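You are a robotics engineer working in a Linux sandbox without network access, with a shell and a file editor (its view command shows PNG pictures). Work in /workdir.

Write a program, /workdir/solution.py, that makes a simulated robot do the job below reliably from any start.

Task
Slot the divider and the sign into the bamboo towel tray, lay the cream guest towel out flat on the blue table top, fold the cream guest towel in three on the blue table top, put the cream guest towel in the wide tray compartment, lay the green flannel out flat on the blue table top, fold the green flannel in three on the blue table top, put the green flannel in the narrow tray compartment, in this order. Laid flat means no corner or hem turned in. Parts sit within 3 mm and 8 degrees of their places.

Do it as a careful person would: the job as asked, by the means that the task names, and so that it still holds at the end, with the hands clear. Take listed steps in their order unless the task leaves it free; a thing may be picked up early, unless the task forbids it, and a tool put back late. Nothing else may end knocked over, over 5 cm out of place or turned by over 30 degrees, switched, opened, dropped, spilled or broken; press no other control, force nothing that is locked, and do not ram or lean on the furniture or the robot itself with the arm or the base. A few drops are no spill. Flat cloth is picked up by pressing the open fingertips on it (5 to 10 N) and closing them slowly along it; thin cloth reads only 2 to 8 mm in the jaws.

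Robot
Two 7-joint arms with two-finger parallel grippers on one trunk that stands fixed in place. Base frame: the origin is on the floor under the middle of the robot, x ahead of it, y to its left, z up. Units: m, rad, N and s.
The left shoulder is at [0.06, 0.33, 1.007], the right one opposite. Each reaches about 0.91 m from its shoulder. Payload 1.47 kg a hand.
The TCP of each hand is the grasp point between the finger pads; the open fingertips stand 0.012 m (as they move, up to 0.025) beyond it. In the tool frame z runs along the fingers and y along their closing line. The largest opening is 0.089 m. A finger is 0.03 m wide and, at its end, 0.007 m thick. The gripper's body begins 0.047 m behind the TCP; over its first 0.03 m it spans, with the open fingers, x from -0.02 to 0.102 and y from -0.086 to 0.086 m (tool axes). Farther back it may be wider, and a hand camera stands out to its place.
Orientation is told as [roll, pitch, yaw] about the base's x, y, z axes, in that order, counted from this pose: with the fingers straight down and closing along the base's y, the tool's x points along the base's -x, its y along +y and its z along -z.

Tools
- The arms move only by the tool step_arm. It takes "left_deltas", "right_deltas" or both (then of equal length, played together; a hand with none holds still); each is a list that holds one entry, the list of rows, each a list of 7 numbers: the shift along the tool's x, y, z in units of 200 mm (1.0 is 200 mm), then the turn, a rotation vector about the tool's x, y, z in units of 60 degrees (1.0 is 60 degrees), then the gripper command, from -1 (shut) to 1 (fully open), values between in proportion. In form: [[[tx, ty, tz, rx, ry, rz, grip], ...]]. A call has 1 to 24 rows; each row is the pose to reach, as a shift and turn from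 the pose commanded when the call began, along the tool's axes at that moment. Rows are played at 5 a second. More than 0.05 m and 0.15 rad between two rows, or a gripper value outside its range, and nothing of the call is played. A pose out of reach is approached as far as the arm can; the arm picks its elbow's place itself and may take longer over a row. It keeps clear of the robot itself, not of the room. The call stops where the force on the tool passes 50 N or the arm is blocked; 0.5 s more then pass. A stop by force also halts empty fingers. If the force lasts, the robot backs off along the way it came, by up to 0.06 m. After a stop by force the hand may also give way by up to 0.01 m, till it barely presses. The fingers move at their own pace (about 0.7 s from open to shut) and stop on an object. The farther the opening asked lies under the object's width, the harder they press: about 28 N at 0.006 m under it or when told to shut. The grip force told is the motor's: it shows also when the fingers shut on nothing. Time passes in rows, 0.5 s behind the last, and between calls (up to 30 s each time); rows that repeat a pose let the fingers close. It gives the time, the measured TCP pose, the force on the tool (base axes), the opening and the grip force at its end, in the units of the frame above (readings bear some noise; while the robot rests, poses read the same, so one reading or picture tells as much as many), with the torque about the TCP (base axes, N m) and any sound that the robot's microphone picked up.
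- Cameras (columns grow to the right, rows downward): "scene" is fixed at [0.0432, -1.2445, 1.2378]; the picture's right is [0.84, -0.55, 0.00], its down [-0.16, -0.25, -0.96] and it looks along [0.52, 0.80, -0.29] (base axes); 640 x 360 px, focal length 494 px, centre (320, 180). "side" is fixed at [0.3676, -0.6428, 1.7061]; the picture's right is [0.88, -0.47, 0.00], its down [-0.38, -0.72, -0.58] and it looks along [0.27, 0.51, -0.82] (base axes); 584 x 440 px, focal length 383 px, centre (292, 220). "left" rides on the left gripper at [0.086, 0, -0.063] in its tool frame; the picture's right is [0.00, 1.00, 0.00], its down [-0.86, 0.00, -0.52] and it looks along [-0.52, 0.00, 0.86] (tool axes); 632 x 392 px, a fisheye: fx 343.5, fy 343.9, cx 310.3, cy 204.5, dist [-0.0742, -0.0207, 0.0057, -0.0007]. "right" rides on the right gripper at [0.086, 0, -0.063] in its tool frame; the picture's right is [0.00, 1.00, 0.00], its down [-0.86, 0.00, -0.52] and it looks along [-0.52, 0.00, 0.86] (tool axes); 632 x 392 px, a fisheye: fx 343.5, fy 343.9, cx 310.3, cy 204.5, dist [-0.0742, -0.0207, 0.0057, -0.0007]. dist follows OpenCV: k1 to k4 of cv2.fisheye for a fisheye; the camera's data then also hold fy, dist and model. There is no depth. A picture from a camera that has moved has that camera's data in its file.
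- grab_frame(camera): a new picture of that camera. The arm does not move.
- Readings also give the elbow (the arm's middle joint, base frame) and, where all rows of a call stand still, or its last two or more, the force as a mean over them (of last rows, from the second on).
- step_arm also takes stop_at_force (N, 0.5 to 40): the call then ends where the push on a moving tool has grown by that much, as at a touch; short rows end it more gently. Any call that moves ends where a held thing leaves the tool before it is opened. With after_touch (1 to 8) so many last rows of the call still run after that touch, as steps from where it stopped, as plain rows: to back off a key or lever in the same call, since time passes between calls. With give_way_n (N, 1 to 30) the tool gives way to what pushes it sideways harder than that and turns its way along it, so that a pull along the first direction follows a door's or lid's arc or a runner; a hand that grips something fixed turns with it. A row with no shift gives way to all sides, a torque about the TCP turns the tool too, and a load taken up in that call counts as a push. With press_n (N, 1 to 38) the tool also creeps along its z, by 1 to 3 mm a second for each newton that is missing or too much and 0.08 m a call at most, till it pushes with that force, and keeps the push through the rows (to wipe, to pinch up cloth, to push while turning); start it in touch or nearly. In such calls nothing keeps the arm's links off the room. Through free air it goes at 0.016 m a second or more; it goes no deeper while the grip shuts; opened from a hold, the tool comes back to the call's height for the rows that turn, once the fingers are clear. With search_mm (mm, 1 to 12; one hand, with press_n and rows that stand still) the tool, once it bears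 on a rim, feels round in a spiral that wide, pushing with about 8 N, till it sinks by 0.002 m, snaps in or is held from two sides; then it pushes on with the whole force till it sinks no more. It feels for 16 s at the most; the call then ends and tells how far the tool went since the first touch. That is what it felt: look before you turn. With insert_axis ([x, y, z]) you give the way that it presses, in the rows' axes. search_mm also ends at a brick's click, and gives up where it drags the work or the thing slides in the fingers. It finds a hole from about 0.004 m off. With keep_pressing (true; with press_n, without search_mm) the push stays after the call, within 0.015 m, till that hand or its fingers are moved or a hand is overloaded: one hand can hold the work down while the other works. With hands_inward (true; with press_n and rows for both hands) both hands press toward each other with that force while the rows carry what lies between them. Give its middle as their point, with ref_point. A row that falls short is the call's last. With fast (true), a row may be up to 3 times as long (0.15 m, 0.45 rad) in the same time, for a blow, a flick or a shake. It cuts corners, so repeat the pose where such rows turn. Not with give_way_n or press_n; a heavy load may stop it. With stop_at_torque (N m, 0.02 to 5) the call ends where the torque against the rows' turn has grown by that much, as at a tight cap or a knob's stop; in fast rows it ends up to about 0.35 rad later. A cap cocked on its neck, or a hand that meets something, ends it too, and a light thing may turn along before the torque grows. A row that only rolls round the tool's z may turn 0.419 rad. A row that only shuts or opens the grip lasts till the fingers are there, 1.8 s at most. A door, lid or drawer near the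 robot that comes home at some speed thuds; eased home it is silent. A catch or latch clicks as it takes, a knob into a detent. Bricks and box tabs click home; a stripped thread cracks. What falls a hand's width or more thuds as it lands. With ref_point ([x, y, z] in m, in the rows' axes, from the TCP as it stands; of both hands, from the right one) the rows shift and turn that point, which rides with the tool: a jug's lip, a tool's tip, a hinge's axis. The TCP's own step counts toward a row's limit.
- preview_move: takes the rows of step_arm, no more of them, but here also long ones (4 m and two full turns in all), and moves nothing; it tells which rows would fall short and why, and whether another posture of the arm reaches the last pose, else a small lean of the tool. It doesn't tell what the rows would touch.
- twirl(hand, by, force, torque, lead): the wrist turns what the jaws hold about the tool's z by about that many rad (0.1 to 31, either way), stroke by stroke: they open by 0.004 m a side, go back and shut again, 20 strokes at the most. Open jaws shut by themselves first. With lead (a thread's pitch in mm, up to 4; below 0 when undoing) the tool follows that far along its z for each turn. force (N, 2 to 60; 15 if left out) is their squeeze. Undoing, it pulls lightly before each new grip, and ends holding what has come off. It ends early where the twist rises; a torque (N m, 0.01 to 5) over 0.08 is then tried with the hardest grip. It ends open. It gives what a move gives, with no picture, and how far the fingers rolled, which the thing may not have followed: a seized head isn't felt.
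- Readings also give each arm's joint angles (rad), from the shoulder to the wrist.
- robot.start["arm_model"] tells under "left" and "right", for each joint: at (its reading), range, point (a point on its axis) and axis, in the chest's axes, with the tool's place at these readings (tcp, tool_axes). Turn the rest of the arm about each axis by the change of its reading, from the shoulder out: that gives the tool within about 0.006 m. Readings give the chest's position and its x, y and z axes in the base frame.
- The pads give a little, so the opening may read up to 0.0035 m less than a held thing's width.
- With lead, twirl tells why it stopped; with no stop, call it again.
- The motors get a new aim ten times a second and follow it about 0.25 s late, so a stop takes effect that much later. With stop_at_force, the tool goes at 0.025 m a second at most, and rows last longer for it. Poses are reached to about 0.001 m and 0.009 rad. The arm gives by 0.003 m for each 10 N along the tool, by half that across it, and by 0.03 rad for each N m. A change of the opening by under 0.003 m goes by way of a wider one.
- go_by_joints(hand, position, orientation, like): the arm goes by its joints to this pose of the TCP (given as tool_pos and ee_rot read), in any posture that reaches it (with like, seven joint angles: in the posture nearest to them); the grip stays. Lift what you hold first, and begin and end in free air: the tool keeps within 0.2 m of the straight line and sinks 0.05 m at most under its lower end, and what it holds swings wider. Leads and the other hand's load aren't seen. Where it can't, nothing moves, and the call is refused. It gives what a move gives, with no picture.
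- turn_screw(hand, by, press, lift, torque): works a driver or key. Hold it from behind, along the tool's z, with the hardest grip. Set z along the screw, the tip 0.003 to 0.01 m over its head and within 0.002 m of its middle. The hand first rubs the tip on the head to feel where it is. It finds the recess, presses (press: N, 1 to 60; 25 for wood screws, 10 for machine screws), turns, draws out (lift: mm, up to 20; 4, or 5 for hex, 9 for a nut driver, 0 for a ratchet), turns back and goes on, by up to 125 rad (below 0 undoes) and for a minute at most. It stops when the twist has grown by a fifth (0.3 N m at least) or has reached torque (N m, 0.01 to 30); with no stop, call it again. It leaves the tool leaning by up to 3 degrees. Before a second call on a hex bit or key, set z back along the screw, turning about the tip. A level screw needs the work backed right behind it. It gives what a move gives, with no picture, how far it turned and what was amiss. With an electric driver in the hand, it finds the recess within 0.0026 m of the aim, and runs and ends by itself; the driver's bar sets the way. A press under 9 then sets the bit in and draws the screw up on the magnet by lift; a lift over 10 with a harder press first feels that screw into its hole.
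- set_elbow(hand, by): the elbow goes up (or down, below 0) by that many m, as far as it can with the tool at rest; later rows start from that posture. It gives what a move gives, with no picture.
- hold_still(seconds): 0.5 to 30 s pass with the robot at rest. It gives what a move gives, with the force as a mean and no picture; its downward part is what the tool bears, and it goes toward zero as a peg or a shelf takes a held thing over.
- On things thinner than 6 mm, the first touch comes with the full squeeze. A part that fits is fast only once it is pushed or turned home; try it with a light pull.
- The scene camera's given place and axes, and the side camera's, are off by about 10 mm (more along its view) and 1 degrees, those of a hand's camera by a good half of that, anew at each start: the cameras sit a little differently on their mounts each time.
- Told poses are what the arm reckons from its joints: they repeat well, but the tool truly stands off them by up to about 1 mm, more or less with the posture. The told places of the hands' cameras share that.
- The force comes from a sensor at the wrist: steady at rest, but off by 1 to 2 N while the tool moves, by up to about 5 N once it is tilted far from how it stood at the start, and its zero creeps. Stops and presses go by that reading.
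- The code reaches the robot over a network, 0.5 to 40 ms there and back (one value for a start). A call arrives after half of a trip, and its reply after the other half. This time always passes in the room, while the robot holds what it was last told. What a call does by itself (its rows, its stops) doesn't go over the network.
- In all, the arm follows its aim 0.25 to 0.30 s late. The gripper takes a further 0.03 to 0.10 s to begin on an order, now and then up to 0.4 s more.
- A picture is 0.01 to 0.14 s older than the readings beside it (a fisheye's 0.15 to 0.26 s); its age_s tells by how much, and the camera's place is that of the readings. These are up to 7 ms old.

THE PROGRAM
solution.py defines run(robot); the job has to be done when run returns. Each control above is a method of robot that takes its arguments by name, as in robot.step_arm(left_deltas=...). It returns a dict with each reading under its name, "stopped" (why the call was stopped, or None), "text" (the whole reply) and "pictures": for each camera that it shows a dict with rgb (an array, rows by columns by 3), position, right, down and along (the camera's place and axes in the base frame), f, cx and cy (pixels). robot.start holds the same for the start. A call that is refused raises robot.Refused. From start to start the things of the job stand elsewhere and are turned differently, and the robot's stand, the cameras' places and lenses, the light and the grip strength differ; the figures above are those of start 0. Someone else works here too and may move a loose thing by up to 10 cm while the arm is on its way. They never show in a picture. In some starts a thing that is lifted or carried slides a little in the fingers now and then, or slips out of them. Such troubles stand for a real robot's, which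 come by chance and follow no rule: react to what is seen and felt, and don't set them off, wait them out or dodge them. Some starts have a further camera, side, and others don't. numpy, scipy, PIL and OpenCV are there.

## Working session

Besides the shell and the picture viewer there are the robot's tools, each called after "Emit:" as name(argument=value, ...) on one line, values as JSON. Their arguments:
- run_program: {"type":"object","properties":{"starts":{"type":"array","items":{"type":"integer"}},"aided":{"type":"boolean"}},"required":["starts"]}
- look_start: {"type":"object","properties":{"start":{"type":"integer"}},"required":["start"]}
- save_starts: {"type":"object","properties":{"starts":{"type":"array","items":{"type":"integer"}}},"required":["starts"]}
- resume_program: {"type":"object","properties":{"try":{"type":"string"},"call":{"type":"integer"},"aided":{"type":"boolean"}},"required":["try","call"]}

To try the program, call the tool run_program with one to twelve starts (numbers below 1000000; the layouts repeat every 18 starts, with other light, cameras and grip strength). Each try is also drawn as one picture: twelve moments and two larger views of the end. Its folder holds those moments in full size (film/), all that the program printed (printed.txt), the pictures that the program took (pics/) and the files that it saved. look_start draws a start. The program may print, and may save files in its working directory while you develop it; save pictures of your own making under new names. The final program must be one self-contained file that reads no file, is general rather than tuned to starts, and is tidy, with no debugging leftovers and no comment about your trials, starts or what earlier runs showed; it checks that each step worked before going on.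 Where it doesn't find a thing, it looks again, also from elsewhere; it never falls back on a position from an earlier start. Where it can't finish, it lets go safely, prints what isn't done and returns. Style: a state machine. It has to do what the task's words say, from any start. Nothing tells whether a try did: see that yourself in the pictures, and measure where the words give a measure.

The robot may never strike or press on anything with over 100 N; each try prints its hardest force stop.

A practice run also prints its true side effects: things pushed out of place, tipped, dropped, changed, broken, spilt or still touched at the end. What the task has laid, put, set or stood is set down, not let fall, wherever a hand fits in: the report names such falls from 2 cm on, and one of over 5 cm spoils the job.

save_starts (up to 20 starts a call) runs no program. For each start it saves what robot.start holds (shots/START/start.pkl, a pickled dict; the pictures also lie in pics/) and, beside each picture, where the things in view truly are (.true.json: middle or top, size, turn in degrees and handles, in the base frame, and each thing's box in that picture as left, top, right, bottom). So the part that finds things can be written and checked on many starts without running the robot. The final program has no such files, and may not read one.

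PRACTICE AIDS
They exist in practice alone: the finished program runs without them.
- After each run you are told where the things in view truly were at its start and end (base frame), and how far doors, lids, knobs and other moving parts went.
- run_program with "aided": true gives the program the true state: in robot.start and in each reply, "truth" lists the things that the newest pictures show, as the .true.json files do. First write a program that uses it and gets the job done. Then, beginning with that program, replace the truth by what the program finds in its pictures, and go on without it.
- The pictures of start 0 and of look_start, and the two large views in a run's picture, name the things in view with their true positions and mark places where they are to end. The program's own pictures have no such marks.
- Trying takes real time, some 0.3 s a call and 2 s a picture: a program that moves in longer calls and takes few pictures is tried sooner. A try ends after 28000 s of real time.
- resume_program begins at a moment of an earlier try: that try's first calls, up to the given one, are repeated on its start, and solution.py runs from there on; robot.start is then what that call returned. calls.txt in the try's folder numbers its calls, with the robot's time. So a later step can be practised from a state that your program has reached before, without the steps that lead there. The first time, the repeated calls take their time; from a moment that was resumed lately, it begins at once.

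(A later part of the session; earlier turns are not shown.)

```bash
cd /workdir; grep -v 'drift\|posture\|^.\{8\}joints\|unwind' runs/037_start524/log.txt | cut -c1-200 | head -90
```

```text
[    0] STATE SURVEY divider t=0.0
[   65] mounts 2212 [[[4.1199, 2.2669, -20.0612], [7.1251, -1.1726, -3.7256]], [[7.0918, -2.4209, -6.1934], [0.2583, 3.3045, -6.3495]]]
[   66] table [0.36, -1.07] [1.085, 0.45] leaflet [0.1475, 0.01] 0.0 1.7755
[   67] tray [0.6127, -0.6782] 0.0019 3237 0.9056 3237
[   70] STATE INSPECT_PART divider t=23.7
[   90] truth {'name': 'dark divider', 'centre': [0.622, -0.264, 0.762], 'size': [0.014, 0.319, 0.044], 'yaw': -95.0, 'tilt': 0, 'foot_top_z': [0.74, 0.784]}
[   91] part divider [0.6204, -0.2634] 2527 0.5751 0.77 [0.6226, -0.2641, 0.7652] [0.0001, -0.0202, 0.9998] -0.0919
[   91] STATE SLOT_IN divider t=33.2
[  100] hover right 609 1.0 [0.0007, 0.0001, -0.0001] -0.0024 -3.2335 [-0.0001, 0.0202]
[  107] closed t=42.1  ['r', [0.6226, -0.2645, 0.7834], [-0.7, -0.7, 2.3], 0.0139] 
[  115] tray [0.6167, -0.6761] -0.002 411 1.0 411
[  115] line [0.0002, 0.0005, -0.0029] [-0.0, -0.0086, -0.0004] 1.0 seen [0.6124, -0.7034, 0.8897] tray z 0.7449 {'name': 'dark divider', 'centre': [0.612, -0.703, 0.885], 'size': [0.014, 0.319, 0.044
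[  142] home 0.0283 t=61.2 stopped in row 3 (right hand): the force on the tool changed by as muc ['r', [0.6126, -0.703, 0.8221], [1.1, -0.9, 0.2], 0.0139] 
[  149] tray [0.5927, -0.8148] 0.0223 168 0.875 168
[  149] line [0.0016, -0.0004, -0.011] [0.0001, -0.052, 0.0033] 1.0 seen [0.617, -0.7017, 0.8798] tray z 0.7409 {'name': 'dark divider', 'centre': [0.617, -0.702, 0.873], 'size': [0.014, 0.319, 0.044]
[  156] tray [0.5866, -0.7555] 0.1479 82 1.0 103
[  156] tray [0.5866, -0.7551] 0.1473 103 1.0 103
[  156] line [0.0005, 0.0003, -0.0014] [-0.0006, -0.0254, -0.0014] 1.0 seen [0.5988, -0.8469, 0.8922] tray z 0.7401 {'name': 'dark divider', 'centre': [0.6, -0.848, 0.886], 'size': [0.014, 0.319, 0.04
[  161] SETBACK the divider and its seat are not both in sight 
[  161] STATE RECOVER divider t=68.2
[  187] STATE INSPECT_PART divider t=82.9
[  201] truth {'name': 'dark divider', 'centre': [0.62, -0.263, 0.762], 'size': [0.014, 0.319, 0.044], 'yaw': -95.0, 'tilt': 0, 'foot_top_z': [0.74, 0.784]}
[  202] part divider [0.6201, -0.2641] 2540 0.6415 0.8061 [0.6203, -0.2633, 0.7651] [-0.0001, -0.0096, 1.0] -0.0889
[  202] STATE SLOT_IN divider t=90.7
[  207] hover right 609 1.0 [0.0006, -0.0003, -0.0002] -0.0021 -3.2305 [0.0001, 0.0096]
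[  214] closed t=98.3  ['r', [0.6205, -0.2631, 0.784], [-0.4, 0.0, -0.2], 0.0139] 
[  222] tray [0.5947, -0.7688] 0.006 210 1.0 434
[  222] tray [0.5945, -0.7688] 0.0054 434 1.0 434
[  222] line [0.0001, 0.0003, 0.0006] [-0.0011, -0.0075, 0.0012] 1.0 seen [0.5878, -0.7802, 0.8924] tray z 0.7451 {'name': 'dark divider', 'centre': [0.588, -0.78, 0.888], 'size': [0.014, 0.319, 0.044
[  226] tray [0.5948, -0.7689] 0.0052 433 1.0 433
[  226] line [-0.0001, 0.0003, 0.0001] [0.0, 0.0029, -0.0002] 1.0 seen [0.596, -0.7956, 0.8982] tray z 0.7463 {'name': 'dark divider', 'centre': [0.596, -0.795, 0.893], 'size': [0.014, 0.319, 0.044], 
[  258] home -0.0010 t=121.2 stopped in row 11 (right hand): the force on the tool changed by as mu ['r', [0.5904, -0.7969, 0.7906], [-0.8, 0.7, -0.1], 0.0139] 
[  261] STATE INSPECT_PART divider t=123.3
[  277] truth {'name': 'dark divider', 'centre': [0.59, -0.796, 0.768], 'size': [0.014, 0.319, 0.044], 'yaw': -90.0, 'tilt': 0, 'foot_top_z': [0.746, 0.79]}
[  277] tray [0.5906, -0.7706] 0.0047 2521 0.762 2521
[  277] seat 2040 0.5904
[  277] STATE INSPECT_PART sign t=131.9
[  288] truth {'name': 'towel sign', 'centre': [0.704, -0.109, 0.78], 'size': [0.08, 0.016, 0.08], 'yaw': -114.0, 'tilt': 0, 'foot_top_z': [0.74, 0.82]}
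[  290] part sign [0.704, -0.1095] 622 0.9385 0.9474 [0.7045, -0.1083, 0.78] [0.0, 0.0, 1.0] -0.4343
[  290] STATE SLOT_IN sign t=135.7
[  297] hover right 372 0.853 [-0.0011, -0.0003, 0.0001] 0.0171 -3.5759 [0.4082, -0.1894]
[  306] closed t=145.2  ['r', [0.7044, -0.1088, 0.8058], [-0.2, 0.1, -0.3], 0.0799] 
[  319] tray [0.5898, -0.7702] 0.001 184 1.0 223
[  319] tray [0.5898, -0.7702] 0.0011 223 0.9218 223
[  319] line [-0.001, 0.0009, 0.0034] [0.006, -0.0151, 0.0092] 0.8891 seen [0.7441, -0.7148, 0.8402] tray z 0.748 {'name': 'towel sign', 'centre': [0.747, -0.714, 0.837], 'size': [0.08, 0.016, 0.08], 
[  330] peck 0 -0.0048 [0.0039, -0.0027] t=156.9 stopped in row 15 (right hand): the force on the tool changed by as mu ['r', [0.7716, -0.7159, 0.8458], [-0.4, 0.0, 0.6], 0.0799] 
[  336] peck 1 -0.0049 [0.0039, -0.0016] t=159.9 stopped in row 7 (right hand): the force on the tool changed by as muc ['r', [0.7716, -0.7148, 0.8457], [-0.4, -0.2, 0.9], 0.0799] 
[  343] peck 2 -0.0046 [0.0046, -0.0027] t=162.9 stopped in row 8 (right hand): the force on the tool changed by as muc ['r', [0.7725, -0.716, 0.846], [-0.2, 0.1, 0.5], 0.0799] 
[  348] peck 3 -0.0046 [0.0054, -0.0017] t=165.9 stopped in row 7 (right hand): the force on the tool changed by as muc ['r', [0.7733, -0.715, 0.846], [-0.1, -0.1, 0.6], 0.0799] 
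[  353] peck 4 -0.0049 [0.0036, -0.0026] t=168.9 stopped in row 7 (right hand): the force on the tool changed by as muc ['r', [0.771, -0.716, 0.8457], [-0.6, 0.3, 0.6], 0.0799] 
[  359] peck 5 -0.0046 [0.0066, -0.0026] t=172.0 stopped in row 8 (right hand): the force on the tool changed by as muc ['r', [0.7741, -0.7154, 0.846], [-0.3, -0.1, 0.8], 0.0799] 
[  364] peck 6 -0.0049 [0.0035, -0.0013] t=175.0 stopped in row 8 (right hand): the force on the tool changed by as muc ['r', [0.7714, -0.7145, 0.8457], [-0.5, 0.2, 0.7], 0.0799] 
[  370] peck 7 -0.0047 [0.0038, -0.0043] t=178.0 stopped in row 7 (right hand): the force on the tool changed by as muc ['r', [0.7714, -0.7179, 0.8459], [-0.4, 0.0, 0.8], 0.0799] 
[  376] peck 8 -0.0047 [0.0071, -0.0019] t=181.1 stopped in row 7 (right hand): the force on the tool changed by as muc ['r', [0.7741, -0.7148, 0.8459], [-0.9, -0.4, 0.7], 0.0799] 
[  383] peck 9 -0.0047 [0.003, -0.0015] t=184.1 stopped in row 7 (right hand): the force on the tool changed by as muc ['r', [0.7707, -0.7143, 0.8459], [-0.6, -0.2, 0.5], 0.0799] 
[  390] peck 10 -0.0047 [0.0063, -0.0044] t=187.1 stopped in row 8 (right hand): the force on the tool changed by as muc ['r', [0.7728, -0.7172, 0.8459], [-0.5, 0.1, 0.7], 0.0799] 
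[  397] peck 11 -0.0047 [0.0051, -0.0004] t=190.3 stopped in row 8 (right hand): the force on the tool changed by as muc ['r', [0.7732, -0.7138, 0.8459], [-0.6, 0.1, 0.8], 0.0799] 
[  403] peck 12 -0.0046 [0.0027, -0.0038] t=193.3 stopped in row 7 (right hand): the force on the tool changed by as muc ['r', [0.7703, -0.7172, 0.846], [-0.3, 0.3, 0.3], 0.0799] 
[  411] peck 13 -0.0045 [0.0074, -0.0031] t=196.2 stopped in row 7 (right hand): the force on the tool changed by as muc ['r', [0.7741, -0.7157, 0.8461], [-0.4, 0.2, 0.8], 0.0799] 
[  418] peck 14 -0.0048 [0.0035, -0.0003] t=199.2 stopped in row 7 (right hand): the force on the tool changed by as muc ['r', [0.7711, -0.7136, 0.8458], [-0.3, 0.0, 0.8], 0.0799] 
[  426] peck 15 -0.0047 [0.0049, -0.0045] t=202.3 stopped in row 7 (right hand): the force on the tool changed by as muc ['r', [0.7721, -0.7174, 0.8459], [-0.5, -0.2, 1.0], 0.0799] 
[  433] peck 16 -0.0045 [0.0066, -0.0006] t=205.2 stopped in row 7 (right hand): the force on the tool changed by as muc ['r', [0.7743, -0.714, 0.8461], [-0.5, -0.1, 1.0], 0.0799] 
[  441] peck 17 -0.0049 [0.0019, -0.0026] t=208.3 stopped in row 8 (right hand): the force on the tool changed by as muc ['r', [0.7697, -0.7154, 0.8457], [-0.5, -0.1, 0.7], 0.0799] 
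[  449] peck 18 -0.0047 [0.0072, -0.0045] t=211.4 stopped in row 7 (right hand): the force on the tool changed by as muc ['r', [0.7736, -0.7173, 0.8459], [-0.5, 0.0, 0.9], 0.0799] 
[  459] peck 19 -0.0047 [0.0045, 0.0001] t=214.4 stopped in row 7 (right hand): the force on the tool changed by as muc ['r', [0.7721, -0.7131, 0.8459], [-0.5, 0.1, 0.7], 0.0799] 
[  466] peck 20 -0.0048 [0.0032, -0.0034] t=217.4 stopped in row 8 (right hand): the force on the tool changed by as muc ['r', [0.7714, -0.7171, 0.8458], [-0.4, 0.0, 0.7], 0.0799] 
[  472] peck 21 -0.0044 [0.0077, -0.0034] t=220.4 stopped in row 7 (right hand): the force on the tool changed by as muc ['r', [0.7746, -0.7157, 0.8462], [-0.7, 0.1, 0.8], 0.0799] 
[  478] peck 22 -0.0047 [0.0019, 0.0002] t=223.4 stopped in row 7 (right hand): the force on the tool changed by as muc ['r', [0.7698, -0.7134, 0.8459], [-0.5, 0.1, 0.5], 0.0799] 
[  484] peck 23 -0.0047 [0.006, -0.0062] t=226.5 stopped in row 7 (right hand): the force on the tool changed by as muc ['r', [0.7731, -0.7187, 0.8459], [-0.4, 0.1, 1.0], 0.0799] 
[  488] tray [0.5897, -0.7714] -0.0008 177 1.0 219
[  488] tray [0.5897, -0.7715] -0.0007 219 0.9133 219
[  488] line [-0.0003, -0.0002, -0.0007] [0.002, -0.0017, 0.0034] 0.8876 seen [0.7447, -0.715, 0.8353] tray z 0.7492 {'name': 'towel sign', 'centre': [0.748, -0.714, 0.833], 'size': [0.08, 0.016, 0.08
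[  500] peck 0 -0.0062 [0.0054, -0.0026] t=233.9 stopped in row 16 (right hand): the force on the tool changed by as mu ['r', [0.7731, -0.717, 0.8462], [-0.4, 0.0, 1.0], 0.0799] 
[  507] peck 1 -0.0063 [0.0035, -0.0023] t=236.5 stopped in row 6 (right hand): the force on the tool changed by as muc ['r', [0.7716, -0.7165, 0.8461], [-0.3, -0.1, 0.4], 0.0799] 
[  516] peck 2 -0.0064 [0.0056, -0.0031] t=239.5 stopped in row 8 (right hand): the force on the tool changed by as muc ['r', [0.773, -0.7175, 0.846], [-0.6, 0.3, 0.5], 0.0799] 
[  523] peck 3 -0.0064 [0.006, -0.0021] t=242.5 stopped in row 7 (right hand): the force on the tool changed by as muc ['r', [0.7731, -0.7163, 0.846], [-0.7, 0.1, 1.0], 0.0799] 
[  530] peck 4 -0.0065 [0.0026, -0.0021] t=245.5 stopped in row 7 (right hand): the force on the tool changed by as muc ['r', [0.7712, -0.7166, 0.8459], [-0.2, -0.1, 1.0], 0.0799] 
[  536] peck 5 -0.0062 [0.0073, -0.0045] t=248.5 stopped in row 7 (right hand): the force on the tool changed by as muc ['r', [0.7742, -0.7182, 0.8462], [-0.5, 0.2, 1.0], 0.0799] 
[  542] peck 6 -0.0065 [0.0035, -0.0003] t=251.5 stopped in row 7 (right hand): the force on the tool changed by as muc ['r', [0.7713, -0.7147, 0.8459], [-0.5, -0.2, 1.1], 0.0799] 
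[  549] peck 7 -0.0064 [0.0056, -0.0048] t=254.8 stopped in row 8 (right hand): the force on the tool changed by as muc ['r', [0.7729, -0.7189, 0.846], [-0.5, 0.1, 0.7], 0.0799] 
[  556] peck 8 -0.0062 [0.0067, -0.0018] t=257.8 stopped in row 8 (right hand): the force on the tool changed by as muc ['r', [0.774, -0.7159, 0.8462], [-0.5, 0.0, 0.8], 0.0799] 
[  562] peck 9 -0.0064 [0.0026, -0.0024] t=260.8 stopped in row 7 (right hand): the force on the tool changed by as muc ['r', [0.7707, -0.7166, 0.846], [-0.4, 0.3, 0.9], 0.0799] 
[  569] peck 10 -0.0064 [0.0063, -0.0048] t=263.9 stopped in row 7 (right hand): the force on the tool changed by as muc ['r', [0.7734, -0.719, 0.846], [-0.4, 0.2, 1.2], 0.0799] 
[  575] peck 11 -0.0064 [0.0055, -0.0002] t=266.9 stopped in row 7 (right hand): the force on the tool changed by as muc ['r', [0.7733, -0.7144, 0.846], [-0.7, 0.1, 1.1], 0.0799] 
[  580] peck 12 -0.0066 [0.0026, -0.0034] t=269.4 stopped in row 5 (right hand): the force on the tool changed by as muc ['r', [0.7709, -0.7179, 0.8458], [-0.3, 0.1, 0.6], 0.0799] 
[  586] peck 13 -0.0061 [0.0079, -0.0032] t=272.6 stopped in row 7 (right hand): the force on the tool changed by as muc ['r', [0.7751, -0.7174, 0.8463], [-0.6, 0.1, 0.9], 0.0799] 
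[  592] peck 14 -0.0064 [0.0025, -0.0007] t=275.6 stopped in row 8 (right hand): the force on the tool changed by as muc ['r', [0.7706, -0.715, 0.846], [0.0, -0.2, 1.0], 0.0799] 
[  598] peck 15 -0.0064 [0.0052, -0.0051] t=278.6 stopped in row 7 (right hand): the force on the tool changed by as muc ['r', [0.7721, -0.719, 0.846], [-0.5, -0.1, 0.9], 0.0799] 
[  604] peck 16 -0.0061 [0.0076, -0.0006] t=281.6 stopped in row 7 (right hand): the force on the tool changed by as muc ['r', [0.7745, -0.7146, 0.8463], [-0.5, -0.1, 1.0], 0.0799] 
[  610] peck 17 -0.0065 [0.0018, -0.0022] t=284.6 stopped in row 7 (right hand): the force on the tool changed by as muc ['r', [0.7699, -0.7166, 0.8459], [-0.5, 0.2, 0.7], 0.0799] 
```

```bash
cd /workdir; cat src/a_geom.py src/b_things.py src/e_body.py
```

```text
"""Assembles the towel tray, then flattens, folds and stows the two cloths, by the hands' cameras and by touch."""
import enum
import itertools
import math
from collections import Counter
from contextlib import suppress
from dataclasses import dataclass

import cv2
import numpy as np
from numpy.linalg import inv, norm
from scipy import ndimage, optimize
from scipy.spatial.transform import Rotation

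PI = math.pi
HANDS = ("left", "right")
SIDE = {"left": 1, "right": -1}
OTHER = {"left": "right", "right": "left"}
MAX_OPENING = 0.089
TABLE_Z = 0.74


class Setback(Exception):
    """A step did not work; the job goes on from a new look."""


class ShortFall(Setback):
    """A hand did not get as far as it was sent."""


UNMEASURABLE = (IndexError, ValueError, cv2.error)      # what the fits raise when a picture shows too little


# ---------------------------------------------------------------- geometry

def vec(*values):
    return np.array(values, float)


def unit(v):
    return np.asarray(v, float) / (norm(v, axis=-1, keepdims=True) + 1e-12)


def heading(v):
    return math.atan2(v[1], v[0])


def along(angle):
    return vec(math.cos(angle), math.sin(angle))


def left_of(v):
    return np.stack([-v[..., 1], v[..., 0]], -1)


def wrap(angle, period=2 * PI):
    return (angle + period / 2) % period - period / 2


def nearest(angle, target, period=PI):
    return target + wrap(angle - target, period)


def at_height(xy, z):
    return np.concatenate([xy, np.full(np.shape(xy)[:-1] + (1,), z)], -1)


def frame(shift=(0, 0, 0), spin=(0, 0, 0), about=(0, 0, 0)):
    """A rigid motion: a turn by a rotation vector about a point, then a shift."""
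    matrix = np.eye(4)
    matrix[:3, :3] = cv2.Rodrigues(vec(*spin))[0]
    matrix[:3, 3] = vec(*shift) + about - matrix[:3, :3] @ about
    return matrix


def on_table(x, y, yaw):
    return frame((x, y, TABLE_Z), (0, 0, yaw))


def moved(matrix, points):
    return np.asarray(points, float) @ matrix[:3, :3].T + matrix[:3, 3]


def grid(low, high, cell):
    return np.dstack(np.meshgrid(*(np.arange(low[i], high[i], cell) for i in (0, 1)), indexing="ij"))


def attitude(roll, pitch, yaw):
    return Rotation.from_euler("xyz", [roll, pitch, yaw]).as_matrix() @ np.diag([-1.0, 1.0, -1.0])


class Pose:
    """A hand's place: TCP position, yaw of the wrist, lean of the fingers (toward x and y) and the opening."""

    def __init__(self, p, yaw, lean=(0, 0), opening=MAX_OPENING):
        self.p, self.yaw, self.lean, self.opening = vec(*p), float(yaw), vec(*lean), opening

    @staticmethod
    def of(matrix, near_yaw, opening):
        lean = unit(matrix[:2, 2]) * math.acos(np.clip(-matrix[2, 2], -1, 1))
        upright = frame(spin=(-lean[1], lean[0], 0)) @ matrix
        return Pose(matrix[:3, 3], nearest(heading(-upright[:2, 0]), near_yaw, 2 * PI), lean, opening)

    @property
    def matrix(self):
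        matrix = frame(self.p, (self.lean[1], -self.lean[0], 0))
        matrix[:3, :3] = matrix[:3, :3] @ attitude(0, 0, self.yaw)
        return matrix

    @property
    def pointing(self):
        return self.matrix[:3, 2]

    def but(self, yaw=None, lean=None, opening=None, z=None, shift=(0, 0, 0)):
        pose = Pose(self.p + shift, self.yaw if yaw is None else yaw,
                    self.lean if lean is None else lean, self.opening if opening is None else opening)
        if z is not None:
            pose.p[2] = z
        return pose

    def back(self, distance):
        return self.but(shift=-distance * self.pointing)

    def toward(self, other, s):
        return Pose(self.p + s * (other.p - self.p), self.yaw + s * (other.yaw - self.yaw),
                    self.lean + s * (other.lean - self.lean), other.opening)


SHOULDER = {"left": vec(0.06, 0.33, 1.007), "right": vec(0.06, -0.33, 1.007)}
WRIST_BACK, WRIST_ASIDE, ARM_LENGTH = 0.247, 0.076, 0.634
CAMERA_PLACE = vec(0.086, 0, -0.063)
CLEAR_SIGHT = 0.36


def overreach(hand, pose):
    """By how much the pose lies beyond the arm's reach (below 0: within it)."""
    pointing = pose.pointing
    wrist = pose.p - WRIST_BACK * pointing - SHOULDER[hand]
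    axial = wrist @ pointing
    return math.hypot(axial, norm(wrist - axial * pointing) - WRIST_ASIDE) - ARM_LENGTH


def leaning(hand, pose):
    """The pose, with the fingers leant away from the shoulder as far as it takes to reach it."""
    away = unit((pose.p - SHOULDER[hand])[:2])
    for angle in np.arange(0, 1.2, 0.02):
        leant = pose.but(lean=pose.lean + angle * away)
        if overreach(hand, leant) <= 0:
            break
    return leant


def extra_lean(hand, pose):
    return norm(leaning(hand, pose).lean - pose.lean)


def mid_yaw(hand, p):
    """The yaw in the middle of the wrist's range at this place: the camera is on the far side."""
    return heading(p[:2] - SHOULDER[hand][:2]) + SIDE[hand] * (PI - 0.5)


def wrist_free(hand, pose):
    """The pose, turned back if need be from the end of the wrist's range."""
    middle = mid_yaw(hand, pose.p)
    return pose.but(yaw=np.clip(pose.yaw, middle - 2.7, middle + 2.7))


def clearance(poses):
    """The gap between the two hands and forearms, each taken as a chain of balls."""
    chains = []
    for hand, pose in poses.items():
        balls = moved(leaning(hand, pose).matrix, [CAMERA_PLACE, (0, 0.03, -0.07), (0, -0.03, -0.07), (0, 0, -0.16), (0, 0, -WRIST_BACK)])
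        to_elbow = along(heading(SHOULDER[hand] - balls[-1]) - 0.35 * SIDE[hand])
        chains.append(np.r_[balls, [balls[-1] + (*(back * to_elbow), up) for back, up in ((0.076, 0), (0.15, 0.03), (0.23, 0.06))]])
    radii = vec(0.03, 0.04, 0.04, 0.045, 0.055, 0.055, 0.05, 0.05)
    return (norm(chains[0][:, None] - chains[1], axis=-1) - radii - radii[:, None]).min()


def hand_pose(hand, matrix, opening):
    return Pose.of(matrix, mid_yaw(hand, matrix[:3, 3]), opening)


def viewpoint(hand, eye, target):
    """The pose that shows the target clear of the fingers, from as near to the given eye as the arm reaches."""
    eye = vec(max(eye[0], 0.36), *eye[1:])
    while True:
        sight = unit(target - eye)
        lean = unit(sight[:2]) * min(0.75, math.acos(-sight[2])) + (CLEAR_SIGHT, 0)
        pose = Pose((0, 0, 0), SIDE[hand] * PI, lean)
        pose = pose.but(shift=eye - moved(pose.matrix, CAMERA_PLACE))
        if overreach(hand, pose) <= -0.01:
            return pose
        eye[:2] += 0.02 * unit((SHOULDER[hand] + (0.3, 0, 0) - eye)[:2])


# ---------------------------------------------------------------- the things

@dataclass(eq=False)
class Part:
    """A part of the tray. Its frame stands in the middle of its foot."""
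    name: str
    boxes: np.ndarray
    turns: list     # motions that leave it as it is
    rests: tuple    # the turns with which it can rest on a table
    seat: tuple     # its place in the tray's frame
    hover: tuple    # where it is held, from the mouth of its seat, for the camera to see both well
    grips: tuple    # for the left hand: the usual one, and those for when it has fallen
    offer: Pose     # the grip by which one hand takes it from the other

    @property
    def corners(self):
        return np.array([c for box in self.boxes for c in itertools.product(*box.T)])

    @property
    def middle(self):
        return self.corners.mean(0)

    @property
    def length(self):
        return np.ptp(self.corners, axis=0).max()


@dataclass(eq=False)
class Cloth:
    name: str
    colour: str
    length: float
    width: float
    bay: tuple      # the sides of its compartment, along the tray's y


TRAY = np.array([[(-0.168, -0.162, 0), (0.168, 0.162, 0.04)], [(0.16, 0.0355, 0), (0.196, 0.0745, 0.04)]])
TRAY_FLOOR, TRAY_RIM, TRAY_HALF_INSIDE = 0.006, 0.04, 0.16
LEAFLET = np.array([(x, y, z) for x, z in ((-0.012, 0), (0.09, 0.275), (0.21, 0)) for y in np.linspace(-0.225, 0.225, 7)])

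DIVIDER = Part("divider", np.array([[(-0.1595, -0.007, 0), (0.1595, 0.007, 0.044)]]),
               [frame(spin=spin, about=(0, 0, 0.022)) for spin in PI * np.eye(4, 3, -1)],
               rests=((0, 0, 0), (PI / 2, 0, 0)), seat=(0, -0.026, TRAY_FLOOR), hover=(0, 0, 0.09),
               grips=(Pose((0, 0, 0.04), PI, opening=0.05), Pose((0.035, 0.0205, 0.022), PI, (0, -PI / 2), 0.07)),
               offer=Pose((-0.12, 0, 0.035), PI, opening=0.045))
SIGN = Part("sign", np.array([[(-0.008, -0.012, 0), (0.008, 0.012, 0.04)], [(-0.003, -0.04, 0.04), (0.003, 0.04, 0.08)]]),
            [frame(), frame(spin=(0, 0, PI))],
            rests=((0, 0, 0), (0, 1.695, 0), (0.96, 0, 0)), seat=(0.1805, 0.055, TRAY_FLOOR), hover=(-0.025, 0, 0.016),
            grips=(Pose((0, 0, 0.066), PI, (0.45, 0)), Pose((0.0195, 0, 0.016), PI, (-PI / 2, 0), 0.042),
                   *(Pose((0, 0.024, 0.068), yaw, (0, -0.6), 0.04) for yaw in (PI / 2, -PI / 2))),
            offer=Pose((0, 0, 0.066), PI, (0.45, 0)))
TOWEL = Cloth("cream guest towel", "cream", 0.418, 0.279, (-0.019, 0.154))
FLANNEL = Cloth("green flannel", "green", 0.267, 0.267, (-0.154, -0.033))


# ---------------------------------------------------------------- moving

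REST = {hand: Pose((0.45, 0.33 * side, 1.02), 3.0 * side) for hand, side in SIDE.items()}


class Body:
    """The two arms and their cameras."""
    ELBOW_OUT = [-1.67, 0.88, 2.09, 2.13, -0.73, 1.56, 0.5]

    def __init__(self, robot):
        self.robot, self.last = robot, robot.start
        self.cameras = {hand: Camera() for hand in HANDS}
        self.aim = {hand: self.measured(hand, min(MAX_OPENING, self.opening(hand))) for hand in HANDS}

    def measured(self, hand, opening):
        matrix = frame(self.last[hand + "_tool_pos"])
        matrix[:3, :3] = attitude(*self.last[hand + "_ee_rot"])
        return Pose.of(matrix, mid_yaw(hand, matrix[:3, 3]) + SIDE[hand] * self.last[hand + "_joint angles"][6], opening)

    def opening(self, hand):
        return self.last[hand + "_opening"]

    def holds(self, hand):
        return self.aim[hand].opening == 0 and self.opening(hand) > 0.001

    def play(self, paths, **options):
        """Plays rows of poses. Tells whether a touch that was asked for ended them."""
        for first in range(0, len(next(iter(paths.values()))), 24):
            pieces = {hand: path[first:first + 24] for hand, path in paths.items()}
            rows = {hand + "_deltas": [[self.row(hand, pose) for pose in piece]] for hand, piece in pieces.items()}
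            self.last = self.robot.step_arm(**rows, **options)
            stopped = self.last["stopped"]
            led = stopped or "press_n" in options or any("out of reach" in key for key in self.last)
            if (stopped and "changed by as" not in stopped) or any("out of reach" in key for key in self.last): st(self, "!", paths); log("  q", [self.last[h + "_joint angles"] for h in paths], [(p[-1].p, p[-1].yaw, p[-1].lean) for p in pieces.values()])  #DBG
            for hand, piece in pieces.items():
                now = self.measured(hand, piece[-1].opening)
                self.aim[hand] = now if led else piece[-1]
            if stopped:
                if "stop_at_force" in options and "left the tool" not in stopped:
                    return True
                raise Setback(stopped)
            if "press_n" not in options and any(norm(self.aim[h].p - piece[-1].p) > 0.012 for h, piece in pieces.items()):
                raise ShortFall("a pose was out of reach")
        return False

    def row(self, hand, pose):
        change = inv(self.aim[hand].matrix) @ pose.matrix
        spin = Rotation.from_matrix(change[:3, :3]).as_rotvec()
        return np.r_[change[:3, 3] / 0.2, spin / (PI / 3), np.clip(2 * pose.opening / MAX_OPENING - 1, -1, 1)].tolist()

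    def move(self, *goals, step=0.045, spin=0.14, hold=0, **options):
        """Takes the hands together through goals, each a pose by hand, leaning them where their reach needs it."""
        now, paths = dict(self.aim), {hand: [] for hand in goals[0]}
        for goal in goals:
            goal = {hand: leaning(hand, pose) for hand, pose in goal.items()}
            count = max(max(norm(pose.p - now[hand].p) / step,
                            (abs(pose.yaw - now[hand].yaw) + norm(pose.lean - now[hand].lean)) / spin)
                        for hand, pose in goal.items())
            for hand, pose in goal.items():
                paths[hand] += [now[hand].toward(pose, s) for s in np.linspace(0, 1, int(count) + 2)[1:]]
            now.update(goal)
        if step > 0.05:
            options["fast"] = True
        return self.play({hand: path + path[-1:] * hold for hand, path in paths.items()}, **options)

    def hurry(self, *goals, hold=0):
        self.move(*goals, step=0.08, spin=0.33, hold=hold)

    def go(self, hand, *poses, **options):
        return self.move(*({hand: pose} for pose in poses), **options)

    def grip(self, hands, opening):
        self.move({hand: self.aim[hand].but(opening=opening) for hand in hands})

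    def swing(self, hand, pose):
        """Goes to a pose by the joints, into a posture that leaves room for the other arm."""
        angles = Rotation.from_matrix(pose.matrix[:3, :3] @ attitude(0, 0, 0)).as_euler("xyz")
        self.last = self.robot.go_by_joints(hand=hand, position=pose.p.tolist(), orientation=angles.tolist(), like=self.ELBOW_OUT)
        self.aim[hand] = self.measured(hand, self.aim[hand].opening)

    def take_posture(self, hands=HANDS):
        for hand in sorted(hands, key=lambda h: -SIDE[h] * self.aim[h].p[1]):
            self.swing(hand, REST[hand])

    def unwind(self, always=False):
        """Takes that posture again if an arm has wound itself far out of it."""
        joints = {hand: self.last[hand + "_joint angles"] for hand in HANDS}
        log("posture", *joints.values())  #DBG
        wound = [hand for hand, q in joints.items() if always or max(q[1], 0) * math.sin(q[2]) < 0.3 or np.abs(q[:5:2]).max() > 2.75]
        if wound:
            log("unwind", [self.last[h + "_joint angles"] for h in wound])  #DBG
            with suppress(ShortFall):
                self.hurry(REST)
            self.take_posture(wound)

    def let_go(self):
        """Sets down whatever the hands hold, opens them and lifts them clear."""
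        self.aim = {hand: self.measured(hand, self.aim[hand].opening) for hand in HANDS}
        holding = [hand for hand in HANDS if self.holds(hand)]
        try:
            if holding:
                self.move({h: self.aim[h].but(z=min(self.aim[h].p[2], TABLE_Z + 0.12)) for h in holding})
                self.move({h: self.aim[h].but(z=TABLE_Z + 0.035) for h in holding}, step=0.004, stop_at_force=4)
        except Setback as trouble:
            print("While setting down:", trouble)
        self.move({h: self.aim[h].but(opening=min(MAX_OPENING, self.opening(h) + 0.025)) for h in HANDS})
        self.move({h: self.aim[h].but(z=max(self.aim[h].p[2], TABLE_Z + 0.16)) for h in HANDS})

    def look(self, hand):
        reply = self.robot.grab_frame(camera=hand)
        TRUTH.update({t["name"]: t for t in reply.get("truth", [])}); SHOTS.append((hand, self.opening(hand)))  #DBG
        picture = Picture(reply["pictures"][hand], self.cameras[hand])
        log("drift", hand, self.measured(hand, 0).p - self.aim[hand].p, self.measured(hand, 0).yaw - self.aim[hand].yaw, self.measured(hand, 0).lean - self.aim[hand].lean, picture.told[:3, 3] - moved(self.measured(hand, 0).matrix, CAMERA_PLACE))  #DBG
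        self.aim[hand] = self.measured(hand, self.aim[hand].opening)
        picture.hide_fingers(self.aim[hand].matrix, self.opening(hand))
        return picture


def aside(hand, busy_y):
    """Where a hand waits while the other works as far over as busy_y."""
    return Pose((0.4, SIDE[hand] * np.clip(SIDE[hand] * busy_y + 0.38, 0.35, 0.75), 1.04), SIDE[hand] * PI)


class Scene:
    """What the robot knows of the table, and its ways of looking at it."""
    HAND_CORNERS = np.array([(0, 0, 0.025), (0.105, 0.03, -0.047), (0.105, -0.03, -0.047), (0, 0.075, -0.047), (0, -0.075, -0.047)])

    def __init__(self, body):
        self.body = body
        self.table = self.tray = None
        self.fitted = []
        self.waiting = None     # the shape of a cloth that waits at the table's left end

    def look(self, hand):
        picture = self.body.look(hand)
        if self.table:
            picture.keep_to(self.table)
        return picture

    def look_from(self, poses):
        with suppress(ShortFall):
            self.body.hurry(poses, hold=2)
        return [self.look(hand) for hand in poses]

    def look_around(self, spot, deep=0.11, wide=0.18, height=0.4):
        """Four pictures of a spot, two by each hand."""
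        pictures = []
        for x in (-deep, deep):
            offsets = {hand: vec(x, SIDE[hand] * wide) for hand in HANDS}
            pictures += self.look_from({
                hand: viewpoint(hand, at_height(spot + offset, TABLE_Z + height), at_height(spot + offset / 2, TABLE_Z))
                for hand, offset in offsets.items()})
        self.body.unwind()
        return pictures

    def look_all_over(self, variant=0):
        return self.look_around(self.table.middle - (0.1, 0), 0.18, 0.3 + 0.12 * variant, 0.52 - 0.07 * variant)

    def survey(self):
        def both(x, y, z, yaw, lean, middle=0.0):
            return self.look_from({hand: Pose((x, middle + side * y, z), side * yaw, (lean[0], side * lean[1]))
                                   for hand, side in SIDE.items()})

        self.table = None
        pictures = both(0.42, 0.33, 1.2, PI, (0.65, 0))
        rough = Table(pictures)
        x, middle = 0.31 + rough.low[0] / 2, 0.6 * rough.middle[1]
        pictures += both(x, 0.22, 1.05, 1.45 * PI, (0.45, 0.15), middle)
        pictures += both(x + 0.12, 0.22, 1.02, PI, (0.9, -0.1), middle)
        pictures += both(x, 0.2, 1.05, 0.55 * PI, (0.4, -0.6), middle)
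        pictures += both(x + 0.05, 0.25, 1.05, 0.5, (0, -0.2), middle)
        pictures += both(x, 0.3, 1.08, PI, (0.5, 0), middle)
        self.body.unwind()
        calibrate(pictures)
        table = Table(pictures)
        table.find_leaflet(pictures)
        for picture in pictures:
            picture.keep_to(table)
        self.table = table
        self.find_tray(pictures)
        return pictures

    def find_tray(self, pictures):
        for variant in range(3):
            tray = self.table.find_tray(pictures if variant == 0 else self.look_all_over(variant - 1))
            if tray is not None:
                self.tray = on_table(*tray[:2, 3], heading(tray[:2, 0]))
                return
        raise Setback("the tray is not in sight")

    def watch_tray(self, pictures):
        """Looks for the tray anew if what these pictures show of it has moved."""
        seen = fit_tray(pictures, self.tray)
        if seen is not None and norm((seen - self.tray)[:2, 3]) > 0.015:
            self.find_tray(self.look_around(seen[:2, 3]))

    def hand_at_tray(self):
        return min(HANDS, key=lambda hand: norm(self.tray[:3, 3] - SHOULDER[hand]))

    def others(self, part):
        return {other: self.tray @ frame(other.seat) for other in self.fitted if other is not part}

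    def leaflet_front(self, y):
        """The x that things between these two y must stay before."""
        place = self.table.leaflet
        ends = moved(place, [(0, -0.22, 0), (0, 0.22, 0)])
        return np.interp(y, ends[:, 1], ends[:, 0]).min()

    def near_leaflet(self, pose):
        x, y, z = moved(inv(self.table.leaflet) @ pose.matrix, self.HAND_CORNERS).T
        return ((x > 0.3 * z - 0.012) & (abs(y) < 0.23)).any()

    def room(self):
        """The free stretch of the table along y, from the tray to its left."""
        tray_side = moved(self.tray, [(x, TRAY[0, 1, 1], 0) for x in TRAY[0, :, 0]])[:, 1].max()
        return tray_side + 0.035, (self.waiting.outline[:, 1].min() if self.waiting else self.table.high[1]) - 0.04

    def centred(self, width):
        """The y, as near to the robot's middle as there is room, for something so wide."""
        low, high = self.room()
        return max(low + width / 2, min(0, high - width / 2))

    def to_wood(self, xy):
        """How far a point is from the tray's end walls, and how far from its side walls and the divider."""
        local = moved(inv(self.tray), at_height(xy, TABLE_Z))[..., :2]
        outside = abs(local) - TRAY_HALF_INSIDE
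        across = abs(outside)
        if DIVIDER in self.fitted:
            across[..., 1] = np.minimum(across[..., 1], abs(local[..., 1] - DIVIDER.seat[1]))
        return np.maximum(across, outside[..., ::-1])

    def over_tray(self, xy, margin):
        return (abs(moved(inv(self.tray), at_height(xy, TABLE_Z))[..., :2]) < TRAY[:, 1, :2].max(0) + margin).all(-1)
```

```bash
cd /workdir; grep -v 'drift\|posture\|^.\{8\}joints\|unwind' runs/037_start543/log.txt | cut -c1-190 | head -75
```

```text
[    0] STATE SURVEY divider t=0.0
[   57] mounts 2437 [[[1.8909, 7.1225, -2.628], [6.9118, -1.6988, -6.6924]], [[-1.2634, -1.4364, -2.2314], [1.5668, -11.0239, -2.3276]]]
[   58] table [0.31, -0.6] [1.03, 0.905] leaflet [0.155, -0.0525] 0.0 1.6758
[   58] tray [0.5652, -0.2247] 0.0013 5685 0.9037 5685
[   62] STATE INSPECT_PART divider t=21.1
[   81] truth {'name': 'dark divider', 'centre': [0.661, 0.114, 0.762], 'size': [0.014, 0.319, 0.044], 'yaw': -123.0, 'tilt': 0, 'foot_top_z': [0.74, 0.784]}
[   83] part divider [0.6602, 0.1143] 1693 0.7058 0.8033 [0.6616, 0.1137, 0.762] [0.0, 0.0, 1.0] -0.5675
[   83] STATE SLOT_IN divider t=33.8
[   90] hover right 487 0.685 [0.0015, 0.0023, -0.0003] 0.018 -0.5675 [0.1288, 0.095]
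[   97] closed t=42.4  ['r', [0.662, 0.1137, 0.7798], [0.5, 0.1, 0.6], 0.014] 
[  110] ! t=50.7 stopped in row 11 (right hand): the held thing left the tool; the comm ['r', [0.5654, -0.2524, 0.9084], [0.1, 0.0, -0.2], 0.0] 
[  110]   q [[-0.993, 0.934, 1.527, 1.838, -0.916, 1.421, 0.761]] [[[0.5652, -0.2507, 0.91], -3.1403, [-0.058, -0.0001]]]
[  110] SETBACK stopped in row 11 (right hand): the held thing left the tool; the commanded pose is now the measured one 
[  110] STATE RECOVER divider t=50.7
[  118] STATE INSPECT_PART divider t=56.4
[  139] truth {'name': 'dark divider', 'centre': [0.581, -0.169, 0.786], 'size': [0.014, 0.319, 0.044], 'yaw': 90.0, 'tilt': 7, 'foot_top_z': [0.746, 0.826]}
[  139] tray [0.5655, -0.2255] 0.0005 3094 0.9567 3094
[  139] seat 647 0.0283
[  140] part divider [0.575, -0.1725] 2747 0.4254 0.7143 [0.5723, -0.1698, 0.7869] [-0.1149, -0.0136, 0.9933] 0.0023
[  140] STATE SLOT_IN divider t=64.7
[  149] hover right 728 0.7855 [0.0003, 0.0018, -0.0003] 0.005 -3.1385 [0.1151, 0.0137]
[  158] closed t=74.6  ['r', [0.5698, -0.1698, 0.8043], [0.1, -0.1, 0.0], 0.014] 
[  165] tray [0.5663, -0.2249] 0.0002 683 1.0 683
[  165] line [0.0, 0.0, -0.0019] [-0.0, -0.0005, 0.001] 1.0 seen [0.5651, -0.2513, 0.8893] tray z 0.7406 {'name': 'dark divider', 'centre': [0.574, -0.251, 0.89], 'size': [0.014, 0.319, 0.04
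[  192] home 0.0155 t=92.2 stopped in row 6 (right hand): the force on the tool changed by as muc ['r', [0.5629, -0.2513, 0.804], [1.4, -0.3, 0.5], 0.014] 
[  197] tray [0.5635, -0.225] -0.0004 696 0.9948 696
[  197] line [0.0017, -0.0004, 0.0015] [-0.0001, -0.0802, -0.0011] 1.0 seen [0.5659, -0.2509, 0.893] tray z 0.7404 {'name': 'dark divider', 'centre': [0.575, -0.251, 0.893], 'size': [0.014, 
[  223] home 0.0163 t=109.7 stopped in row 5 (right hand): the force on the tool changed by as muc ['r', [0.5601, -0.2509, 0.8031], [0.2, -0.2, 1.4], 0.014] 
[  223] SETBACK the divider did not go into its seat 
[  223] STATE RECOVER divider t=109.7
[  245] STATE INSPECT_PART divider t=123.4
[  254] truth {'name': 'dark divider', 'centre': [0.581, -0.169, 0.786], 'size': [0.014, 0.319, 0.044], 'yaw': 90.0, 'tilt': 7, 'foot_top_z': [0.746, 0.826]}
[  254] tray [0.5633, -0.2253] -0.001 3081 0.8386 3081
[  255] seat 550 0.0298
[  256] part divider [0.5713, -0.1701] 2696 0.4251 0.6651 [0.5777, -0.1701, 0.7896] [-0.1222, -0.0436, 0.9915] -0.0025
[  256] STATE SLOT_IN divider t=127.1
[  264] hover right 711 0.8333 [0.0001, 0.0024, -0.0003] 0.0045 -3.1414 [0.1226, 0.0437]
[  273] closed t=137.8  ['r', [0.5755, -0.1711, 0.8077], [0.3, 0.2, 0.3], 0.014] 
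[  277] tray [0.5645, -0.2248] -0.0011 714 1.0 714
[  278] line [-0.0001, -0.0001, -0.0042] [-0.0, 0.0033, 0.0018] 0.9918 seen [0.5628, -0.2514, 0.8878] tray z 0.7405 {'name': 'dark divider', 'centre': [0.566, -0.251, 0.888], 'size': [0.014,
[  308] home 0.0160 t=155.3 stopped in row 5 (right hand): the force on the tool changed by as muc ['r', [0.5597, -0.2503, 0.8067], [0.7, 0.2, 0.9], 0.014] 
[  313] tray [0.558, -0.2248] -0.0034 692 0.9948 692
[  313] line [0.0019, -0.0001, -0.0015] [-0.0001, -0.0825, -0.0024] 1.0 seen [0.5651, -0.2508, 0.8899] tray z 0.7406 {'name': 'dark divider', 'centre': [0.568, -0.251, 0.889], 'size': [0.014
[  342] home 0.0194 t=172.4 stopped in row 4 (right hand): the force on the tool changed by as muc ['r', [0.5551, -0.2511, 0.8116], [-0.9, 0.1, 1.1], 0.014] 
[  342] SETBACK the divider did not go into its seat 
[  342] STATE RECOVER divider t=172.4
[  363] STATE INSPECT_PART divider t=184.8
[  374] truth {'name': 'dark divider', 'centre': [0.579, -0.168, 0.786], 'size': [0.014, 0.319, 0.044], 'yaw': 90.0, 'tilt': 7, 'foot_top_z': [0.746, 0.827]}
[  374] tray [0.5508, -0.2259] -0.008 3050 0.8671 3050
[  374] seat 599 0.0143
[  376] part divider [0.5625, -0.1975] 2713 0.4143 0.667 [0.5793, -0.1703, 0.7902] [-0.1188, -0.0356, 0.9923] -0.0047
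[  376] STATE SLOT_IN divider t=188.5
[  384] hover right 717 0.8368 [-0.0007, 0.0027, -0.0002] 0.008 -3.1442 [0.1191, 0.0357]
[  395] closed t=198.5  ['r', [0.577, -0.1706, 0.8074], [0.1, 0.5, 0.1], 0.014] 
[  403] tray [0.5522, -0.2252] -0.0087 678 0.991 678
[  403] line [0.0, -0.0002, -0.0029] [0.0, -0.0018, 0.0005] 1.0 seen [0.5504, -0.2519, 0.889] tray z 0.7406 {'name': 'dark divider', 'centre': [0.55, -0.252, 0.889], 'size': [0.014, 0.319, 0
[  445] home -0.0008 t=217.2 stopped in row 11 (right hand): the force on the tool changed by as mu ['r', [0.5475, -0.2503, 0.7888], [0.0, -0.1, 0.7], 0.014] 
[  449] STATE INSPECT_PART divider t=219.1
[  468] truth {'name': 'dark divider', 'centre': [0.547, -0.25, 0.768], 'size': [0.014, 0.319, 0.044], 'yaw': 89.0, 'tilt': 0, 'foot_top_z': [0.746, 0.79]}
[  468] tray [0.5479, -0.2256] -0.0073 3031 0.8412 3031
[  468] seat 2196 0.7851
[  468] STATE INSPECT_PART sign t=226.8
[  483] truth {'name': 'towel sign', 'centre': [0.711, 0.328, 0.78], 'size': [0.08, 0.016, 0.08], 'yaw': -129.0, 'tilt': 0, 'foot_top_z': [0.74, 0.82]}
[  485] part sign [0.7125, 0.3275] 619 0.8728 0.8464 [0.71, 0.327, 0.78] [0.0, 0.0, 1.0] 2.4773
[  485] STATE BRING sign t=232.0
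[  503] hover left 396 0.8781 [-0.0036, 0.0016, -0.0003] -0.0124 2.4773 [0.3543, -0.2774]
[  511] closed t=244.9  ['l', [0.7101, 0.3273, 0.8059], [-0.2, -0.3, 0.1], 0.08] 
[  533] STATE INSPECT_PART sign t=255.3
[  542] truth {'name': 'towel sign', 'centre': [0.549, 0.045, 0.78], 'size': [0.08, 0.016, 0.08], 'yaw': -91.0, 'tilt': 0, 'foot_top_z': [0.74, 0.82]}
[  544] part sign [0.5475, 0.0425] 725 0.8498 0.8256 [0.5486, 0.0449, 0.78] [0.0, 0.0, 1.0] -0.0472
[  544] STATE SLOT_IN sign t=258.5
[  554] hover right 415 0.8316 [0.0009, -0.0002, -0.0003] 0.0256 -3.1888 [0.4495, -0.0212]
[  563] closed t=267.4  ['r', [0.5488, 0.0446, 0.8069], [0.1, 0.6, -0.1], 0.08] 
[  572] tray [0.5476, -0.2246] -0.0102 284 1.0 317
[  572] tray [0.5476, -0.2247] -0.01 317 0.9572 317
```

```bash
cd /workdir; grep -v 'drift\|posture\|^.\{8\}joints\|unwind' runs/037_start543/log.txt | cut -c1-220 | sed -n 76,135p
```

```text
[  572] line [0.0003, 0.0001, -0.0032] [0.0043, -0.0129, 0.0106] 0.9079 seen [0.7031, -0.1719, 0.8339] tray z 0.7409 {'name': 'towel sign', 'centre': [0.705, -0.172, 0.836], 'size': [0.08, 0.016, 0.08], 'yaw': -89.0, 'ti
[  582] peck 0 -0.0120 [0.0001, 0.0001] t=276.1  ['r', [0.7291, -0.171, 0.8383], [0.0, 0.5, -0.1], 0.08] 
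[  588] home -0.0030 t=279.0 stopped in row 12 (right hand): the force on the tool changed by as mu ['r', [0.7294, -0.1706, 0.8131], [-0.4, 0.0, 0.8], 0.08] 
[  591] STATE INSPECT_PART sign t=280.9
[  602] truth {'name': 'towel sign', 'centre': [0.73, -0.172, 0.786], 'size': [0.08, 0.016, 0.08], 'yaw': -90.0, 'tilt': 0, 'foot_top_z': [0.746, 0.826]}
[  602] tray [0.548, -0.2244] -0.0083 2382 0.9792 2382
[  602] seat 604 0.7312
[  602] STATE MAKE_ROOM cream guest towel t=285.7
[  616] OBS 1 0.2673 [0.4465, 0.5076] [0.3, 0.812, [[0.492, 0.482, 0.744], [0.429, 0.413, 0.745], [0.365, 0.444, 0.746], [0.548, 0.532, 0.755]]]
[  662] pinch t=303.8  ['l', [0.4429, 0.5025, 0.7836], [0.9, -0.7, 7.6], 0.0112] 
[  690] STATE MAKE_ROOM cream guest towel t=309.3
[  713] OBS 2 0.278 [0.4836, 0.7887] [0.31, 0.802, [[0.506, 0.703, 0.743], [0.461, 0.678, 0.765], [0.399, 0.738, 0.747], [0.56, 0.77, 0.75]]]
[  713] STATE INSPECT_CLOTH cream guest towel t=319.1
[  729] OBS 3 0.2151 [0.682, 0.609] [0.23, 0.802, [[0.664, 0.687, 0.743], [0.606, 0.601, 0.743], [0.663, 0.467, 0.743], [0.655, 0.691, 0.793]]]
[  729] tray [0.5487, -0.2318] -0.0093 167 0.9363 168
[  729] rect [0.0962, 0.1987] [0.2128, 0.2529] -0.4996 [0.0047, 0.028, 0.0354, 0.0132] 0.2151
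[  729] pair 0
[  729] STATE DRAG_OUT cream guest towel t=324.4
[  755] pinch t=334.8  ['l', [0.6974, 0.4948, 0.7693], [-1.3, -0.4, 6.5], 0.0075] 
[  786] dragged t=342.8  ['l', [0.5178, 0.0141, 0.7784], [0.7, -0.2, 0.2], 0.0064] 
[  796] STATE INSPECT_CLOTH cream guest towel t=346.7
[  809] OBS 4 0.403 [0.5224, 0.2349] [0.41, 0.771, [[0.533, 0.438, 0.743], [0.42, 0.339, 0.743], [0.495, -0.007, 0.743], [0.49, 0.156, 0.746]]]
[  809] tray [0.5504, -0.2251] -0.0098 1646 0.8576 1646
[  809] rect [0.0474, 0.2701] [0.3409, 0.5192] 0.6837 [0.0002, 0.0053, 0.0163, 0.0937] 0.403
[  809] pair 0.2512
[  809] STATE SPREAD cream guest towel t=355.2
[  830] pinch t=363.6  ['l', [0.4602, 0.3317, 0.7668], [-2.0, -0.9, 6.7], 0.0044] ['r', [0.5293, 0.0137, 0.7701], [-1.9, 0.2, 8.0], 0.0088] 
[  858] taut 0.3185 0.3725 [-0.03, 0.12, 0.6]
[  879] laid t=377.8  ['l', [0.3844, 0.365, 0.7756], [0.3, -0.3, 0.2], 0.004] ['r', [0.3852, -0.003, 0.7747], [-0.3, 0.2, 1.5], 0.0072] 
[  883] STATE INSPECT_CLOTH cream guest towel t=379.9
[  891] OBS 5 0.7453 [0.4827, 0.2162] [0.75, 0.781, [[0.639, 0.371, 0.743], [0.363, 0.385, 0.743], [0.369, -0.029, 0.743], [0.528, 0.046, 0.743]]]
[  891] tray [0.5502, -0.2242] -0.0081 1990 0.8495 1990
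[  891] rect [0.2197, 0.3167] [0.4022, 0.3017] 0.1552 [0.0051, 0.0075, 0.0193, 0.034] 0.7453
[  891] pair 0.3
[  891] STATE SPREAD cream guest towel t=383.8
[  908] pinch t=391.9  ['l', [0.3968, 0.3661, 0.767], [-1.2, -0.2, 5.9], 0.0048] ['r', [0.4026, -0.0052, 0.7704], [-1.7, 0.2, 7.8], 0.0075] 
[  924] taut 0.3643 0.3823 [1.56]
[  946] laid t=403.8  ['l', [0.3846, 0.3717, 0.7762], [0.7, 0.1, 0.2], 0.0044] ['r', [0.3854, -0.002, 0.7753], [0.0, 0.5, 2.3], 0.0064] 
[  950] STATE INSPECT_CLOTH cream guest towel t=405.9
[  959] OBS 6 0.8871 [0.4904, 0.1933] [0.89, 0.779, [[0.638, 0.376, 0.743], [0.361, 0.392, 0.743], [0.362, -0.022, 0.743], [0.546, 0.024, 0.743]]]
[  959] tray [0.5499, -0.2244] -0.01 1954 0.8173 1954
[  959] pair 0.1227
[  959] STATE SPREAD cream guest towel t=410.6
[  974] pinch t=418.7  ['l', [0.3951, 0.3716, 0.7671], [-2.0, -0.4, 8.3], 0.0068] ['r', [0.3983, -0.0025, 0.7729], [-2.4, 0.9, 7.5], 0.0081] 
[  989] taut 0.3675 0.3855 [3.44]
[ 1011] laid t=430.6  ['l', [0.3852, 0.3707, 0.7759], [0.4, -0.1, 0.4], 0.0044] ['r', [0.3866, -0.0019, 0.7754], [0.9, -0.2, 3.4], 0.0036] 
[ 1016] STATE INSPECT_CLOTH cream guest towel t=432.7
[ 1023] OBS 7 0.9152 [0.4952, 0.1927] [0.92, 0.765, [[0.639, 0.383, 0.743], [0.362, 0.391, 0.743], [0.37, -0.022, 0.743], [0.586, -0.031, 0.743]]]
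[ 1023] tray [0.5502, -0.2243] -0.0085 1992 0.8333 1992
[ 1023] rect [0.2378, 0.2925] [0.4029, 0.4095] -0.054 [0.0049, 0.0028, 0.012, 0.0131] 0.9152
[ 1023] STATE SMOOTH cream guest towel t=436.6
[ 1034] STATE INSPECT_CLOTH cream guest towel t=446.1
[ 1044] OBS 8 0.9915 [0.4938, 0.2544] [1.0, 0.752, [[0.638, 0.457, 0.743], [0.362, 0.466, 0.743], [0.343, 0.054, 0.743], [0.612, 0.039, 0.743]]]
[ 1044] tray [0.5501, -0.2238] -0.0117 1518 0.8295 1518
[ 1044] rect [0.2717, 0.2819] [0.4181, 0.4191] -0.0424 [0.0018, 0.0032, 0.0059, 0.0056] 0.9915
[ 1044] STATE FOLD cream guest towel t=454.6
[ 1051] STATE INSPECT_CLOTH cream guest towel t=462.9
[ 1071] OBS 9 0.9939 [0.4929, 0.2554] [1.0, 0.752, [[0.638, 0.457, 0.744], [0.362, 0.466, 0.743], [0.343, 0.054, 0.743], [0.612, 0.039, 0.743]]]
[ 1071] tray [0.5502, -0.2242] -0.0104 1635 0.8437 1635
[ 1071] rect [0.2726, 0.2812] [0.4178, 0.4209] -0.0427 [0.0007, 0.0025, 0.0059, 0.0052] 0.9939
```

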